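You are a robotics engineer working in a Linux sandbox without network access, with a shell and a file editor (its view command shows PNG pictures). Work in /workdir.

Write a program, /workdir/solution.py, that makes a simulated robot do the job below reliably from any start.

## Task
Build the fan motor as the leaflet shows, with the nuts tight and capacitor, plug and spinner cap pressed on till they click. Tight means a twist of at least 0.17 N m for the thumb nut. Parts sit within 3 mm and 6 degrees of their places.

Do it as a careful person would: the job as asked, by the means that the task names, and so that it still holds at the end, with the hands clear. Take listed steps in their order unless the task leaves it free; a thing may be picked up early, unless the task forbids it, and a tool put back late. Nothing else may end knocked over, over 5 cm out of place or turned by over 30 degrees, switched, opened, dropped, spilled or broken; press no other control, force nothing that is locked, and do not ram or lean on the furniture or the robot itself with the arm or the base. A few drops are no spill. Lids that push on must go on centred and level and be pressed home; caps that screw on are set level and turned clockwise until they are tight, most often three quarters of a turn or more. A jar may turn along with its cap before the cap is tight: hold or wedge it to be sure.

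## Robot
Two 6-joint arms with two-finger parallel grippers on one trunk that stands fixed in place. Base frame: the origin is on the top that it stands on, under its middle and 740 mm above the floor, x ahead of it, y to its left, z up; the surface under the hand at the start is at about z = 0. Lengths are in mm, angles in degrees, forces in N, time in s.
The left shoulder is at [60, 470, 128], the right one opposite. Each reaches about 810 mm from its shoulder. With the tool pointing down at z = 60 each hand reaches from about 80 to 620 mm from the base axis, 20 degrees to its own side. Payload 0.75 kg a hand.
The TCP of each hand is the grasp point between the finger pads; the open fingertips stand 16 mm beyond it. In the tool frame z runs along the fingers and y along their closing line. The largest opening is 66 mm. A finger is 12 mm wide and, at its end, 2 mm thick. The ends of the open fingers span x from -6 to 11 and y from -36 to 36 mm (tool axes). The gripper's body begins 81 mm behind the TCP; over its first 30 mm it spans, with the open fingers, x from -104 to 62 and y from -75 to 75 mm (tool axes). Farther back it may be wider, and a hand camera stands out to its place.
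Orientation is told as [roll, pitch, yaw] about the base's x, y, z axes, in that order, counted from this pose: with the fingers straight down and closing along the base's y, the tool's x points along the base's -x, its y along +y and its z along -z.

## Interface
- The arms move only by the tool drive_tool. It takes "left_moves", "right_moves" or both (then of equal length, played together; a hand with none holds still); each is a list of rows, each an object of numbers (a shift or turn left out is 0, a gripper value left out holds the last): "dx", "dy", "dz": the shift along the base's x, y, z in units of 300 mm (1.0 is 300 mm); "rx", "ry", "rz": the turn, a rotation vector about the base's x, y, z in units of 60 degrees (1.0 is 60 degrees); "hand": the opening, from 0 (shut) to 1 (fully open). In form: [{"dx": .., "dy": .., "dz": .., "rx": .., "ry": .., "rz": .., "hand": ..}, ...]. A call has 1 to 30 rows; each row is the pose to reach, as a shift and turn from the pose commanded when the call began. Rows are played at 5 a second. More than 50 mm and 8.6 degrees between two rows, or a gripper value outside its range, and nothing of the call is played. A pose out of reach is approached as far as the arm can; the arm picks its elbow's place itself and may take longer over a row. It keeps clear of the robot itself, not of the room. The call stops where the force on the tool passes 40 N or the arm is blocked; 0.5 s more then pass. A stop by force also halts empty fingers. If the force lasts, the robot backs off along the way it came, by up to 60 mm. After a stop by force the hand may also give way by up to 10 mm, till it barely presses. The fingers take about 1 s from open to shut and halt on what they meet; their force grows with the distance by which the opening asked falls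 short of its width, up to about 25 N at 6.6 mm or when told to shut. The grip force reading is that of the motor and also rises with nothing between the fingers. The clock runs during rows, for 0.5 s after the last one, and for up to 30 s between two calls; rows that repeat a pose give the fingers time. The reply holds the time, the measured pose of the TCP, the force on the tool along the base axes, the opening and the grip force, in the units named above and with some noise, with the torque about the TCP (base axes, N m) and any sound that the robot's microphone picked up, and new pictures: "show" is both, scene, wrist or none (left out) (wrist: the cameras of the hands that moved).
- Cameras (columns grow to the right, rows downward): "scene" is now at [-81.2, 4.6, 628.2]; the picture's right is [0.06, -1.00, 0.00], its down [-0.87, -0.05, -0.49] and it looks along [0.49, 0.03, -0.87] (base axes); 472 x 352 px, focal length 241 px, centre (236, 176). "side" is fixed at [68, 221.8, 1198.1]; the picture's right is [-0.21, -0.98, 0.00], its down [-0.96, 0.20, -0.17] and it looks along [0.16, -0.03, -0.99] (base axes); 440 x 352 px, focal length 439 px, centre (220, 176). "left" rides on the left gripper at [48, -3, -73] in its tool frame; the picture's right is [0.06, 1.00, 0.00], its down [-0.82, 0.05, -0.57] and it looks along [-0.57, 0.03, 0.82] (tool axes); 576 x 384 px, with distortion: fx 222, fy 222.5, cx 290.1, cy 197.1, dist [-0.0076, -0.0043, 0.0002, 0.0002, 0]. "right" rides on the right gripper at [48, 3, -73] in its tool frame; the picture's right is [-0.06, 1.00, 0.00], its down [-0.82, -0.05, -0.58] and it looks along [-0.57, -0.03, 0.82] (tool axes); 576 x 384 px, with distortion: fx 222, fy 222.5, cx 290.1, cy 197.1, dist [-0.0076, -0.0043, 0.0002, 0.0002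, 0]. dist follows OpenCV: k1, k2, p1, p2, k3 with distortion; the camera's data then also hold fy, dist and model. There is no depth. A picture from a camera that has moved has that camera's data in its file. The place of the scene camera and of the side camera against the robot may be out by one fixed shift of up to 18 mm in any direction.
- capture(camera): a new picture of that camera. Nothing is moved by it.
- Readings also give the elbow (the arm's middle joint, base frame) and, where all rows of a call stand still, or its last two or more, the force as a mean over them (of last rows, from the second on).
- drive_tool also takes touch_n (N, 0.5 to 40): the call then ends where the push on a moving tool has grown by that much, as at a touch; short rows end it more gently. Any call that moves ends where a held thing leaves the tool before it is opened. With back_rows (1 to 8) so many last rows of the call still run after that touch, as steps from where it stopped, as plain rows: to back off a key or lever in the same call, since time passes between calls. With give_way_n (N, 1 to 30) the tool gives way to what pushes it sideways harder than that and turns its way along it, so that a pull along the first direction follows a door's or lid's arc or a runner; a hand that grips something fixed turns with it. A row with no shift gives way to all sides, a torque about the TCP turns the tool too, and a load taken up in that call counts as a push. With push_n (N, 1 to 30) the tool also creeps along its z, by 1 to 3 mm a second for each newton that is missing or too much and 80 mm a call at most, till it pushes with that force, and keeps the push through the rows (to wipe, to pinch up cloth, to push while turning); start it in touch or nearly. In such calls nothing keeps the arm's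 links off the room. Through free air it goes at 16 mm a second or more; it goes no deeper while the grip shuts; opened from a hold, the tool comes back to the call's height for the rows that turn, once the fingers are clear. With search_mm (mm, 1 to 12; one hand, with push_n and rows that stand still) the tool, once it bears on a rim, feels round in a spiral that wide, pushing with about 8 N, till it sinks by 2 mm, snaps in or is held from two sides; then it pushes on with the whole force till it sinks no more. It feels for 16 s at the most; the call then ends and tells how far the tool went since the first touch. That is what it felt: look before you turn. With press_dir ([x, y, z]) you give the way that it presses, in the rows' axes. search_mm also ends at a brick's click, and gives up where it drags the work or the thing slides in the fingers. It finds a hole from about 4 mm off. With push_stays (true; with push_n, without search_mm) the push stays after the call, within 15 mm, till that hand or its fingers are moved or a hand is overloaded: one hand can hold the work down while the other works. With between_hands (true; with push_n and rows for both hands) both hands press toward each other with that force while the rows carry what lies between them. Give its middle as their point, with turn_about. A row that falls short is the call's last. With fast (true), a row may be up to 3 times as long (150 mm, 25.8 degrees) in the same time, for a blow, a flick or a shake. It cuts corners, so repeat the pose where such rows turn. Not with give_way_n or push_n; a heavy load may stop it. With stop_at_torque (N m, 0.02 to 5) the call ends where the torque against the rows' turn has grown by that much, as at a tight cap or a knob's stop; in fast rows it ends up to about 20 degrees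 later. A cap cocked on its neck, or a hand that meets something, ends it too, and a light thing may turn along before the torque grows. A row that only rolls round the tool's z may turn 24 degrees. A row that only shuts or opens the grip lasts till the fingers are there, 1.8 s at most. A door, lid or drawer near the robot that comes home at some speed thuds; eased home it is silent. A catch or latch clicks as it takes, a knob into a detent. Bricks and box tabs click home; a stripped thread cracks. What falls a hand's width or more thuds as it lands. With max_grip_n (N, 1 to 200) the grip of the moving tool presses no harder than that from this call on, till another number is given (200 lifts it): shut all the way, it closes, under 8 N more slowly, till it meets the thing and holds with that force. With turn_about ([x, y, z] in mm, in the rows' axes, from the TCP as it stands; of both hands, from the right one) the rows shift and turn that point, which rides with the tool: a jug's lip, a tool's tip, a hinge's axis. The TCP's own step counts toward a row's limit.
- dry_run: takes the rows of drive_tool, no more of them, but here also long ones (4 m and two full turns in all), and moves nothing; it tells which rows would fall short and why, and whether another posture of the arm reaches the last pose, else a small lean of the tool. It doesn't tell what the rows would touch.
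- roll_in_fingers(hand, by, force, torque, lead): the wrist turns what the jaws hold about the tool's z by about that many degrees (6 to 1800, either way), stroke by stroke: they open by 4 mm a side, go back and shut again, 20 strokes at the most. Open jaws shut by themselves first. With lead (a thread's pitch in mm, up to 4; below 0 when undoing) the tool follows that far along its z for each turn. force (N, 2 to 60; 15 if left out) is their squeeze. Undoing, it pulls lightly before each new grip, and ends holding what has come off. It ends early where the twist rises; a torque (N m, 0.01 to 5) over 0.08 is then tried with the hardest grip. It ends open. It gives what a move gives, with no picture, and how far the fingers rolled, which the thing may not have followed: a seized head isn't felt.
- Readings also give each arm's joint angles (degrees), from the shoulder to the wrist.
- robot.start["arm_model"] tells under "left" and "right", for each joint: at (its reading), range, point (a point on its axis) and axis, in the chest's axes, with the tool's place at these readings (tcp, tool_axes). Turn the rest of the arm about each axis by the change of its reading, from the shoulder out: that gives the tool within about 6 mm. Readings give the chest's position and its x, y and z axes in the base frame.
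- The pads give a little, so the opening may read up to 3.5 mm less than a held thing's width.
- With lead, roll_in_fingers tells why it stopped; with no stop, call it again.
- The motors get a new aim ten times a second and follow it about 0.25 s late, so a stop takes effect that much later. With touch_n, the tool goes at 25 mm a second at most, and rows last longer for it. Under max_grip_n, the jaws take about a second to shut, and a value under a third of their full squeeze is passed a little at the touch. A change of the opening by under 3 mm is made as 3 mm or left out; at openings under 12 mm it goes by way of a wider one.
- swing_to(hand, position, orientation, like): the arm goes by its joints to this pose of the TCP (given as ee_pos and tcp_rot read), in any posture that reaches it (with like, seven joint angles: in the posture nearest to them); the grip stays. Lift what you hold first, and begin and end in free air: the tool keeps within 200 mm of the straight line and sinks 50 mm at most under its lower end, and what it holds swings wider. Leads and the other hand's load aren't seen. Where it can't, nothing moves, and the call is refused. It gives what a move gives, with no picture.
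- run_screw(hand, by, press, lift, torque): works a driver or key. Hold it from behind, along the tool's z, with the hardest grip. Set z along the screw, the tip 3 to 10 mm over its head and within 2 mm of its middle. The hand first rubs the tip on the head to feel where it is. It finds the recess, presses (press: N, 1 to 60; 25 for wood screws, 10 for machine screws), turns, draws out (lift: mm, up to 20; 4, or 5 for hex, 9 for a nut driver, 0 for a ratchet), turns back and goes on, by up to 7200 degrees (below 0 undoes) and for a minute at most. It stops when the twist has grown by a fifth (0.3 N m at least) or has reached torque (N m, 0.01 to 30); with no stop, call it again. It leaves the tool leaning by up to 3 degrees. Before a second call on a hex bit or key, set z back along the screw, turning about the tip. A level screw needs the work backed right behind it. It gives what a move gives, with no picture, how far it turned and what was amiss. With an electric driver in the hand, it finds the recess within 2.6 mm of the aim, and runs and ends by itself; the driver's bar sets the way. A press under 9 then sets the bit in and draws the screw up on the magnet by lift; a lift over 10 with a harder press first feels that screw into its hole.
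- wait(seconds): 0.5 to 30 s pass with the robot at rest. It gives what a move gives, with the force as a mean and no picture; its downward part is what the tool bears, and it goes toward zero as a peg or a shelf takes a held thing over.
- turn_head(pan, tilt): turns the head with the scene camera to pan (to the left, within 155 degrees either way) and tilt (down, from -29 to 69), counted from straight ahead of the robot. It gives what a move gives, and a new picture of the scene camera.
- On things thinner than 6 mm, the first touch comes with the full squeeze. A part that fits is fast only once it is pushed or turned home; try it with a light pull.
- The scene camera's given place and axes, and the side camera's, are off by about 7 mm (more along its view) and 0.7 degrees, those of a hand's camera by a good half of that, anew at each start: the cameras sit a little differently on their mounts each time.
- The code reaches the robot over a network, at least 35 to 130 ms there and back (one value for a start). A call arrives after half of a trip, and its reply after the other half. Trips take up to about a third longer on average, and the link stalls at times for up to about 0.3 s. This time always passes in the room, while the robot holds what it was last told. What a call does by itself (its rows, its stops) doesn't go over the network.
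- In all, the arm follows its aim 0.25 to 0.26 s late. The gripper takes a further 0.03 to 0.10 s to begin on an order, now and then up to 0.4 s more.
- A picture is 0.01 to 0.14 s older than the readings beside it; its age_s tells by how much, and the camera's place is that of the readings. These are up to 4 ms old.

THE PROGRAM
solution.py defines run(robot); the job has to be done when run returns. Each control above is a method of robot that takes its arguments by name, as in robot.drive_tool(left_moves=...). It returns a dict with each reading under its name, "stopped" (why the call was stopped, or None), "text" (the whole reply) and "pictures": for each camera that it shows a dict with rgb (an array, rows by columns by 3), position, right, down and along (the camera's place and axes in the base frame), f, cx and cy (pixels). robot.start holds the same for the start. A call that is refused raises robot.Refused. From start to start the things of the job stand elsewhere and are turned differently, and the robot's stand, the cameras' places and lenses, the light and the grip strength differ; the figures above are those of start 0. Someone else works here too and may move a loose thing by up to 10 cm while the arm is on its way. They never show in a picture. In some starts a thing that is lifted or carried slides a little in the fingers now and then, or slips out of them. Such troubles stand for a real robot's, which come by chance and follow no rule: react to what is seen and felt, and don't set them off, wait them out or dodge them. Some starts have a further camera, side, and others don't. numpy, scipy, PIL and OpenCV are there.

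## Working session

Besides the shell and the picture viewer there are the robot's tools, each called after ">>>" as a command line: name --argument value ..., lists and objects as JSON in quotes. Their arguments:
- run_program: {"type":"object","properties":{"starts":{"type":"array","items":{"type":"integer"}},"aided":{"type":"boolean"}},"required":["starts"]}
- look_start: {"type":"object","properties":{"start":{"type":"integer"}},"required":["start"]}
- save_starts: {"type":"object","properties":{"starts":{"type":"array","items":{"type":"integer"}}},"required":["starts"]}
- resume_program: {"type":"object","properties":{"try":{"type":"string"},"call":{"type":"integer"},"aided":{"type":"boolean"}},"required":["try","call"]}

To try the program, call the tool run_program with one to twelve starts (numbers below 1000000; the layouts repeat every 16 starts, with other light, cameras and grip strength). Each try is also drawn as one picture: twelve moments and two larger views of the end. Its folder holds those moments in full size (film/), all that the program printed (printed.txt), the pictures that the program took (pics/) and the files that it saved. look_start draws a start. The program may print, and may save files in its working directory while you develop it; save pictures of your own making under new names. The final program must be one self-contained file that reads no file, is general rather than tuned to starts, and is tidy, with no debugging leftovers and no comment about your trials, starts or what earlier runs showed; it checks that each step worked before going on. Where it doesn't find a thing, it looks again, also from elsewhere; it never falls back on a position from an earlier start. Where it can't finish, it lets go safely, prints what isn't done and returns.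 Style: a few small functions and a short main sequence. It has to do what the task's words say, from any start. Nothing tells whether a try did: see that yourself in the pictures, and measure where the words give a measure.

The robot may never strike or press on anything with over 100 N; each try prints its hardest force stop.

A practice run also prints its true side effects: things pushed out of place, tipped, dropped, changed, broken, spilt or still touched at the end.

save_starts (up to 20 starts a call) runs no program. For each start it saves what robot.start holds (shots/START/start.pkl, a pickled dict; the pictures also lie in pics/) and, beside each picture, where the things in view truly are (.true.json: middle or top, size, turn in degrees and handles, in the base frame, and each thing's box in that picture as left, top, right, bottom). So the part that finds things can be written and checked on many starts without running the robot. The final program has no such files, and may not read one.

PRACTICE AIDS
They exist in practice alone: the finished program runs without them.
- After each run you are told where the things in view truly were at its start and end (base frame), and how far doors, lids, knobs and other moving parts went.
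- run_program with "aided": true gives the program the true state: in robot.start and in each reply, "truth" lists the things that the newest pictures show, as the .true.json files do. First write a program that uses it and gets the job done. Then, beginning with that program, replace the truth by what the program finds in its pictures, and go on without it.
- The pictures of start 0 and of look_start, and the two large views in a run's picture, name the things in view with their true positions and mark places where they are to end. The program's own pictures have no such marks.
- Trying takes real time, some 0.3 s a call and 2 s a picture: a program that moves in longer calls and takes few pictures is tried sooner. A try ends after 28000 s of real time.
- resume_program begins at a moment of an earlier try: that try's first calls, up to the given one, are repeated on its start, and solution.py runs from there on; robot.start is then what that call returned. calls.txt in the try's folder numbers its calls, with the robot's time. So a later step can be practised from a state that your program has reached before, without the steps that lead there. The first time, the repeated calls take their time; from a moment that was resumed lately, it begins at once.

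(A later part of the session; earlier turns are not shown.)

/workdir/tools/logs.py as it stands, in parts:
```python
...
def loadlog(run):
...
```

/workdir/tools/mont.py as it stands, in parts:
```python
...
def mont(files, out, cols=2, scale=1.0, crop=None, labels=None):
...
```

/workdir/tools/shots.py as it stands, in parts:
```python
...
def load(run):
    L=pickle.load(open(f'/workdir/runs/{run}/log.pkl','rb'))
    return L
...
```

```bash
cd /workdir; cat tools/dev.py tools/logs.py tools/devlog.py tools/mk.sh tools/fake.py tools/dry.py exp/e5.py
```

```text
import os; os.environ['OPENBLAS_NUM_THREADS']='1'
import sys,pickle,json,glob,time
sys.path.insert(0,'/workdir/tools')
OFFLINE=True
for f in sorted(glob.glob('/workdir/src/*.py')): exec(compile(open(f).read(),f,'exec'))
from mont import mont
np.set_printoptions(precision=2,suppress=True,linewidth=200)
cv2.setNumThreads(1)
DEG=np.array([1,1,1,57.2958,57.2958,57.2958])
def draw(view,items,scale=2,crop=None,gain=1.3,colours=((0,255,0),(255,0,255),(0,255,255),(255,255,0)),others=(),centre=None,masked=True,labels=None):
    im=cv2.resize(cv2.convertScaleAbs(view.image[...,::-1],alpha=gain),None,fx=scale,fy=scale,interpolation=cv2.INTER_CUBIC); U=[]
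    for k,(s,a) in enumerate(items):
        idx=view.outline(s,a,[o for j,o in enumerate(items) if j!=k]+list(others),masked)[0]; uv=(view.project(apply(a,s.points[idx]))+0.5)*scale-0.5; U.append(uv)
        for u,v in uv: cv2.circle(im,(int(u*16),int(v*16)),int(4*scale**.7),colours[k%len(colours)],-1,cv2.LINE_AA,4)
    if crop:
        U=U[0]; c=(view.project(centre)*scale if centre is not None else (U.min(0)+U.max(0))/2 if len(U) else np.array([288,192])*scale); w=int(crop*scale)
        im=cv2.getRectSubPix(im,(w,w),(float(round(c[0]))+.5*(w%2==0),float(round(c[1]))+.5*(w%2==0)))
    im=np.ascontiguousarray(im[::-1,::-1])
    for (s,a),l in zip(items,labels or []):
        u,v=view.project(apply(a,s.middle))*scale; cv2.putText(im,l,(int(im.shape[1]-u)+8,int(im.shape[0]-v)-8),cv2.FONT_HERSHEY_SIMPLEX,.42,(255,255,255),1)
    return im
def dimfit(make,D,free,sights,spreads=(2,2,1.5,1.5,1,1,.8,.8),spacing=1.5,prior=None,dsig=1.0,masked=True):
    # sights: list of [views, pose, others]
    D=dict(D); D0=dict(D); n=len(free); prior=stiffness(20,10) if prior is None else prior; A0=[s[1] for s in sights]
    for sg in spreads:
        sol=Solid(make(D),spacing); dP=[]
        for k in free:
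            for e in (1e-4,-1e-4):
                P=Solid(make({**D,k:D[k]+e}),spacing).points
                if len(P)==len(sol.points): break
            dP.append((P-sol.points)/e)
        N=n+6*len(sights); H=np.zeros((N,N)); b=np.zeros(N); H[:n,:n]=np.eye(n)/dsig**2; b[:n]=[(D0[k]-D[k])/dsig**2 for k in free]; st=[]
        for v,(views,at,others) in enumerate(sights):
            s=slice(n+6*v,n+6*v+6); H[s,s]+=prior; b[s]+=prior@difference(A0[v],at); cols=np.r_[0:n,n+6*v:n+6*v+6]
            for view in views:
                idx,paints=view.outline(sol,at,others,masked)
                if len(idx)==0: continue
                P=apply(at,sol.points[idx]); uv,nn,ln=view.lines(P,sol.tangents[idx]@at[:3,:3].T); off,w=view.match(uv,nn,paints,sg)
                Q=apply(inverse(view.at),P); m=nn*view.focal/Q[:,2:]; g=np.c_[m,-(m*Q[:,:2]).sum(1)/Q[:,2]]@view.at[:3,:3].T
                J=np.c_[np.array([np.sum(g*(d[idx]@at[:3,:3].T),1) for d in dP]).T.reshape(len(idx),n),g,np.cross(P-at[:3,3],g)]; ww=w*ln.clip(0,3)/3/sg**2
                H[np.ix_(cols,cols)]+=J.T@(J*ww[:,None]); b[cols]+=J.T@(ww*off); st.append((w.mean(),np.sqrt((w*off**2).sum()/w.sum())))
        x=np.linalg.solve(H,b)
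        for i,k in enumerate(free): D[k]+=x[i]
        for v in range(len(sights)): sights[v][1]=nudged(sights[v][1],x[n+6*v:n+6*v+6])
    sd=np.sqrt(np.diag(np.linalg.inv(H)))[:n]
    print(', '.join(f"{k}={D[k]:.2f}"+(f"(?{s:.1f})" if s>0.2 else '') for k,s in zip(free,sd)),'| w,rms',np.mean(st,0))
    return D
from dev import *
def loadlog(run):
    f=open(f'/workdir/runs/{run}/log.pkl','rb'); L=[]
    while True:
        try: L.append(pickle.load(f))
        except (EOFError,pickle.UnpicklingError): break
    for cam in ('left','right','scene','side'):
        fs=sorted(glob.glob(f'/workdir/runs/{run}/pics/*_{cam}.png'),key=lambda f:int(os.path.basename(f).split('_')[0]))
        ps=[l[2]['pictures'][cam] for l in L if cam in l[2]['pictures']]
        for p,f in zip(ps,fs): p['file']=f
    return L
def withrgb(p): return dict(p,rgb=np.ascontiguousarray(cv2.imread(p['file'])[...,::-1]))
def full(o): return dict(o,pictures={k:withrgb(p) for k,p in o['pictures'].items() if 'file' in p})
class Stub:
    def __init__(s,L): s.start=L[0][2]


# ---- dev only
import pickle as _pickle, time as _time, traceback as _tb
class Logged:
    def __init__(s, robot):
        s.r = robot; s.start = robot.start; s.Refused = robot.Refused; s.f = open('log.pkl', 'wb'); s.n = 0; s.dump('start', {}, robot.start)
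    def dump(s, name, kw, o):
        o = dict(o); o['pictures'] = {k: {a: b for a, b in v.items() if a != 'rgb'} for k, v in o.get('pictures', {}).items()}
        _pickle.dump((name, kw, o), s.f); s.f.flush()
    def __getattr__(s, name):
        def call(**kw):
            o = getattr(s.r, name)(**kw); s.n += 1; s.dump(name, kw, o); return o
        return call
_LOG = open('dev.txt', 'w') if not globals().get('OFFLINE') else None
def log(*a):
    print(*a, file=_LOG, flush=True)
np.set_printoptions(precision=2, suppress=True, linewidth=220)
DEG = np.array([1, 1, 1, 57.2958, 57.2958, 57.2958])
#!/bin/bash
# usage: mk.sh exp/e4.py src files...
cd /workdir; e=$1; shift; cat "$@" tools/devlog.py $e > solution.py
# crude kinematic stand-in for catching programming errors
from dev import *
class Refused(Exception): pass
class Fake:
    Refused=Refused
    def __init__(s,start=0):
        s.start=pickle.load(open(f'/workdir/shots/{start}/start.pkl','rb')); s.o=dict(s.start); s.t=0; s.n=0; s.pics=0
        s.c={h:read_pose(s.start,h) for h in ('left','right')}; s.arms={h:Arm(s,h) for h in s.c}
    def out(s,show=None):
        s.n+=1
        for h,c in s.c.items():
            s.o[h+'_ee_pos']=c[:3,3].tolist(); s.o[h+'_tcp_rot']=Rotation.from_matrix((c@FINGERS_DOWN)[:3,:3]).as_euler('xyz',degrees=True).tolist()
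        s.o['time_s']=s.t; s.o['stopped']=None; s.pics+=show not in (None,'none'); return dict(s.o)
    def drive_tool(s,show=None,**kw):
        for h in s.c:
            rows=kw.get(h+'_moves')
            if rows is None: continue
            assert 1<=len(rows)<=30; last=c0=s.c[h]
            for r in rows:
                p=nudged(c0,np.array([r.get(k,0) for k in ('dx','dy','dz','rx','ry','rz')])*np.repeat([300,np.pi/3],3)); d=difference(p,last); last=p
                assert np.linalg.norm(d[:3])<=50 and np.degrees(np.linalg.norm(d[3:]))<=8.6,d
                q,ok=s.arms[h].solve(p)
                if not ok: print('call',s.n,h,'out of reach',p[:3,3],q)
                if 'hand' in r: s.o[h+'_finger_gap']=66*r['hand']
            s.c[h]=last; s.t+=len(rows)*.2+.5
        return s.out(show)
    def swing_to(s,hand,position,orientation,**k):
        s.c[hand]=read_pose({hand+'_ee_pos':position,hand+'_tcp_rot':orientation},hand); return s.out()
    def __getattr__(s,name): return lambda **k:s.out('x' if name=='capture' else None)
from fake import *
os.makedirs('/tmp/dry',exist_ok=True); src=open('/workdir/solution.py').read(); os.chdir('/tmp/dry'); G={}; exec(compile(src,'solution.py','exec'),G); r=Fake(int(sys.argv[1]) if len(sys.argv)>1 else 0); G['run'](r); print('calls',r.n,'pics',r.pics,'t',r.t)
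def hand_pose(p, yaw=0, tilt=0): return shift(*p) @ turn(Z, yaw) @ turn(Y, -tilt) @ FINGERS_DOWN
def run(robot):
    r = Logged(robot); L, R = Arm(r, 'left'), Arm(r, 'right')
    def shot(a, p, yaw, tilt, **k):
        g = hand_pose(p, yaw, tilt); assert a.solve(g)[1], (p, a.solve(g)); a.move(g, show='wrist', hold=1, **k); log('SHOT', r.n, a.side, p, yaw, tilt, a.reply['stopped'])
    R.move(hand_pose([250, -350, 250], 30))
    for v in (([160, 170, 230], 0, -10), ([300, 170, 230], 0, -5), ([410, 200, 220], 0, 5), ([300, 40, 200], 0, 5), ([160, 20, 210], 0, 0),
              ([250, 100, 210], -90, 10), ([300, 230, 200], -90, 20), ([300, 80, 200], 90, 0), ([380, 170, 200], 170 - 360, 0), ([330, 230, 200], -45, 25), ([330, 470, 230], 0, -5), ([260, 340, 230], 0, -5)):
        shot(L, *v)
    for g in (33, 8): L.move(L.tool, opening=g, hold=4, show='wrist'); log('SHOT', r.n, 'left', g)
    L.move(hand_pose([250, 400, 260], -30), opening=66)
    for v in (([160, -200, 230], 0, -10), ([300, -200, 230], 0, -5), ([410, -220, 220], 0, 5), ([300, -40, 200], 0, 5), ([160, -20, 210], 0, 0),
              ([280, 0, 200], 90, 15), ([290, 60, 190], 80, 30), ([230, 30, 190], 45, 25), ([330, -30, 190], 130, 15), ([240, -30, 190], -60, 0), ([300, -200, 200], -90, 0)):
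        shot(R, *v)
    for g in (33, 8): R.move(R.tool, opening=g, hold=4, show='wrist'); log('SHOT', r.n, 'right', g)
```

View /workdir/start0/pics/000_scene.png

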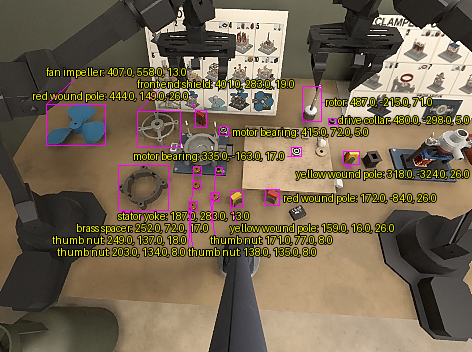

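```bash
cd /workdir; cat runs/006_start0/dev.txt; ls runs/006_start0/pics | head -50; cat tools/mont.py; cat tools/f_arm.py tools/shots.py; python3 -c "
import json
for t in json.load(open('shots/0/pics/000_scene.true.json')) if False else []: print(t)
"; ls shots/0/pics; head -c 1500 shots/0/pics/000_scene.true.json
```

```text
SHOT 2 left [160, 170, 230] 0 -10 None
SHOT 3 left [300, 170, 230] 0 -5 None
SHOT 4 left [410, 200, 220] 0 5 None
SHOT 5 left [300, 40, 200] 0 5 None
SHOT 6 left [160, 20, 210] 0 0 None
SHOT 7 left [250, 100, 210] -90 10 None
SHOT 8 left [300, 230, 200] -90 20 None
SHOT 10 left [300, 80, 200] 90 0 None
SHOT 12 left [380, 170, 200] -190 0 None
SHOT 13 left [330, 230, 200] -45 25 None
SHOT 14 left [330, 470, 230] 0 -5 None
SHOT 15 left [260, 340, 230] 0 -5 None
SHOT 16 left 33
SHOT 17 left 8
SHOT 19 right [160, -200, 230] 0 -10 None
SHOT 20 right [300, -200, 230] 0 -5 None
SHOT 21 right [410, -220, 220] 0 5 None
SHOT 22 right [300, -40, 200] 0 5 None
SHOT 23 right [160, -20, 210] 0 0 None
SHOT 24 right [280, 0, 200] 90 15 None
SHOT 25 right [290, 60, 190] 80 30 None
SHOT 26 right [230, 30, 190] 45 25 None
SHOT 27 right [330, -30, 190] 130 15 None
SHOT 29 right [240, -30, 190] -60 0 None
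SHOT 30 right [300, -200, 200] -90 0 None
SHOT 31 right 33
SHOT 32 right 8
000_left.json
000_left.png
000_right.json
000_right.png
000_scene.json
000_scene.png
000_side.json
000_side.png
002_left.json
002_left.png
003_left.json
003_left.png
005_left.json
005_left.png
006_left.json
006_left.png
007_left.json
007_left.png
009_left.json
009_left.png
010_left.json
010_left.png
013_left.json
013_left.png
016_left.json
016_left.png
018_left.json
018_left.png
019_left.json
019_left.png
021_left.json
021_left.png
022_left.json
022_left.png
023_left.json
023_left.png
026_right.json
026_right.png
027_right.json
027_right.png
029_right.json
029_right.png
030_right.json
030_right.png
031_right.json
031_right.png
033_right.json
033_right.png
034_right.json
034_right.png
import sys, cv2, numpy as np
def mont(files, out, cols=2, scale=1.0, crop=None, labels=None):
    ims=[]
    for i,f in enumerate(files):
        im=cv2.imread(f) if isinstance(f,str) else f.copy()
        if im is None: im=np.zeros((352,472,3),np.uint8)
        if crop: im=im[crop[1]:crop[3],crop[0]:crop[2]]
        if scale!=1: im=cv2.resize(im,None,fx=scale,fy=scale,interpolation=cv2.INTER_CUBIC if scale>1 else cv2.INTER_AREA)
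        im=np.ascontiguousarray(im)
        lab=labels[i] if labels else (f[-28:] if isinstance(f,str) else '')
        cv2.putText(im,lab,(3,12),cv2.FONT_HERSHEY_SIMPLEX,0.42,(0,255,0),1)
        ims.append(im)
    h=max(i.shape[0] for i in ims); w=max(i.shape[1] for i in ims)
    rows=(len(ims)+cols-1)//cols
    M=np.zeros((rows*h,cols*w,3),np.uint8)
    for k,im in enumerate(ims):
        r,c=divmod(k,cols); M[r*h:r*h+im.shape[0],c*w:c*w+im.shape[1]]=im
    cv2.imwrite(out,M)
if __name__=='__main__':
    import argparse
    a=argparse.ArgumentParser(); a.add_argument('files',nargs='+'); a.add_argument('-o',default='view/m.png'); a.add_argument('-c',type=int,default=2); a.add_argument('-s',type=float,default=1); a.add_argument('--crop',type=int,nargs=4)
    a=a.parse_args(); mont(a.files,a.o,a.c,a.s,a.crop)
from dev import *
import kin
from scipy.optimize import least_squares
D,ALL=pickle.load(open('view/at3.pkl','rb'))
def data(run):
    L=load(run); S=shots(run); out=[]
    for s,a in zip(S,ALL[run]):
        o=L[s[0]][2]; pic=Pic(s[2]); out.append((kin.jq(o,'left'),pic.read,inverse(pic.read)@a,o))
    return out
def grav(q):
    p,R,P,A=kin.chain('left',q)
    masses=[((P[1]+P[2])/2,0.8,1),((P[2]+P[4])/2,0.75,2),(P[4]+R[:,2]*90,0.8,4),(P[4]+R@[-60,0,120],0.1,5)]
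    return np.array([sum(A[j]@np.cross(c-P[j],[0,0,-9.81*m])/1000 for c,m,l in masses if l>=j) for j in range(6)])
def model(x,q,read):
    p,R,P,A=kin.chain('left',q); d=np.radians(x[3:9]+x[15:21]*grav(q)); T=np.eye(4)
    for j in range(6): T=T@shift(*P[j])@turn(A[j],np.degrees(d[j]))@shift(*-P[j])
    return T@read@nudged(np.eye(4),np.r_[x[9:12],np.radians(x[12:15])])
def resid(x,dat):
    B=shift(x[0],x[1],0)@turn(Z,x[2]); r=[]
    for q,read,rel,o in dat:
        rel=rel.copy(); rel[:3,3]=(rel[:3,3]+rel[:3,2]*10)*x[21]-rel[:3,2]*10
        r.append(difference(model(x,q,read)@rel@shift(z=40),B@shift(z=40))*[1,1,1,57.3,57.3,57.3])
    return np.array(r)
if __name__=='__main__':
  for run in list(ALL)[1:]:
    dat=data(run)+(data('003_start0') if run=='004_start0' else [])
    x0=np.zeros(22); x0[:2]=(dat[0][1]@dat[0][2])[:2,3]; x0[21]=1
    sd=np.r_[100,100,30,[2]*6,[3]*3,[.5]*3,[.3,.3,.3,1,1,1],.05]
    r=least_squares(lambda x:np.r_[(resid(x,dat)/[.5,.5,.5,.2,.2,.2]).ravel(),(x-x0)/sd],x0)
    x=r.x; print(run,'B',x[:3],'dq',x[3:9],'mount',x[9:15],'c',x[15:21],'scale %.3f'%x[21]); R=resid(x,dat); print(' rms',R.std(0))
    if run in('004_start0','004_start1'):
        for d,rr in zip(dat[:16],R): print('   ',difference(d[1]@d[2],shift(x[0],x[1])@turn(Z,x[2]))*[1,1,1,57.3,57.3,57.3],rr)
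import pickle,sys,cv2,re
sys.path.insert(0,'/workdir/tools')
from mont import mont
def load(run):
    L=pickle.load(open(f'/workdir/runs/{run}/log.pkl','rb'))
    return L
def shots(run):
    L=load(run); out=[]
    for l in open(f'/workdir/runs/{run}/printed.txt'):
        if l.startswith('SHOT'):
            a=l.split(); i=int(a[1]); out.append((i,a[2],L[i][2]['pictures'][a[2]],l.strip()[5:]))
    return out
000_left.json
000_left.png
000_left.true.json
000_right.json
000_right.png
000_right.true.json
000_scene.json
000_scene.png
000_scene.true.json
000_side.json
000_side.png
000_side.true.json
{"time_s": 0.0, "things": [{"name": "motor bearing", "centre": [335.0, -163.0, 17.0], "size": [30.0, 30.0, 9.0], "yaw": -141.0, "tilt": 0, "foot_top_z": [12.0, 21.0], "box": [291, 147, 301, 156]}, {"name": "stator yoke", "centre": [187.0, 283.0, 13.0], "size": [104.0, 104.0, 26.0], "yaw": 146.0, "tilt": 0, "foot_top_z": [0.0, 26.0], "box": [118, 165, 168, 210]}, {"name": "red wound pole", "centre": [444.0, 149.0, 26.0], "size": [28.0, 28.0, 51.0], "yaw": -32.0, "tilt": 0, "foot_top_z": [0.0, 51.0], "box": [195, 110, 206, 127]}, {"name": "yellow wound pole", "centre": [318.0, -324.0, 26.0], "size": [28.0, 28.0, 51.0], "yaw": -176.0, "tilt": 0, "foot_top_z": [0.0, 51.0], "box": [343, 151, 359, 164]}, {"name": "red wound pole", "centre": [172.0, -84.0, 26.0], "size": [28.0, 28.0, 51.0], "yaw": -23.0, "tilt": 0, "foot_top_z": [0.0, 51.0], "box": [265, 189, 279, 205]}, {"name": "yellow wound pole", "centre": [159.0, 16.0, 26.0], "size": [28.0, 28.0, 51.0], "yaw": 40.0, "tilt": 0, "foot_top_z": [0.0, 51.0], "box": [230, 191, 242, 207]}, {"name": "rotor", "centre": [487.0, -215.0, 71.0], "size": [42.0, 42.0, 142.0], "yaw": 118.0, "tilt": 0, "foot_top_z": [0.0, 142.0], "box": [302, 86,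 321, 121]}, {"name": "brass spacer", "centre": [252.0, 72.0, 17.0], "size": [18.0, 18.0, 14.0], "yaw": 73.0, "tilt": 0, "foot_top_z": [10.0, 24.0], "box": [215, 167, 222, 174]}, {"name": "motor bearing", "centre": [415.0, 72.0, 5.0], "size": [30.0, 30.0, 9.0], "yaw": 11.0, "tilt": 0, "foot_top_z": [0.0
```

```bash
cd /workdir; cat > tools/sv.py <<'E'
from logs import *
def survey(run):
    L=loadlog(run); out=[]
    for l in open(f'/workdir/runs/{run}/dev.txt'):
        if l.startswith('SHOT'):
            a=l.split(); i=int(a[1]); out.append((i,a[2],L[i][2],l.strip()[5:]))
    return L,out
if __name__=='__main__':
    L,S=survey(sys.argv[1]); idx=[int(i) for i in sys.argv[2:]]
    mont([cv2.imread(S[i][2]['pictures'][S[i][1]]['file'])[::-1,::-1] for i in idx],'view/m.png',3,1,labels=[f'{i}: '+S[i][3] for i in idx])
E
python3 tools/sv.py 006_start0 0 1 2 3 4 5 6 10 11 14 15 16
```

```text
(no output)
```

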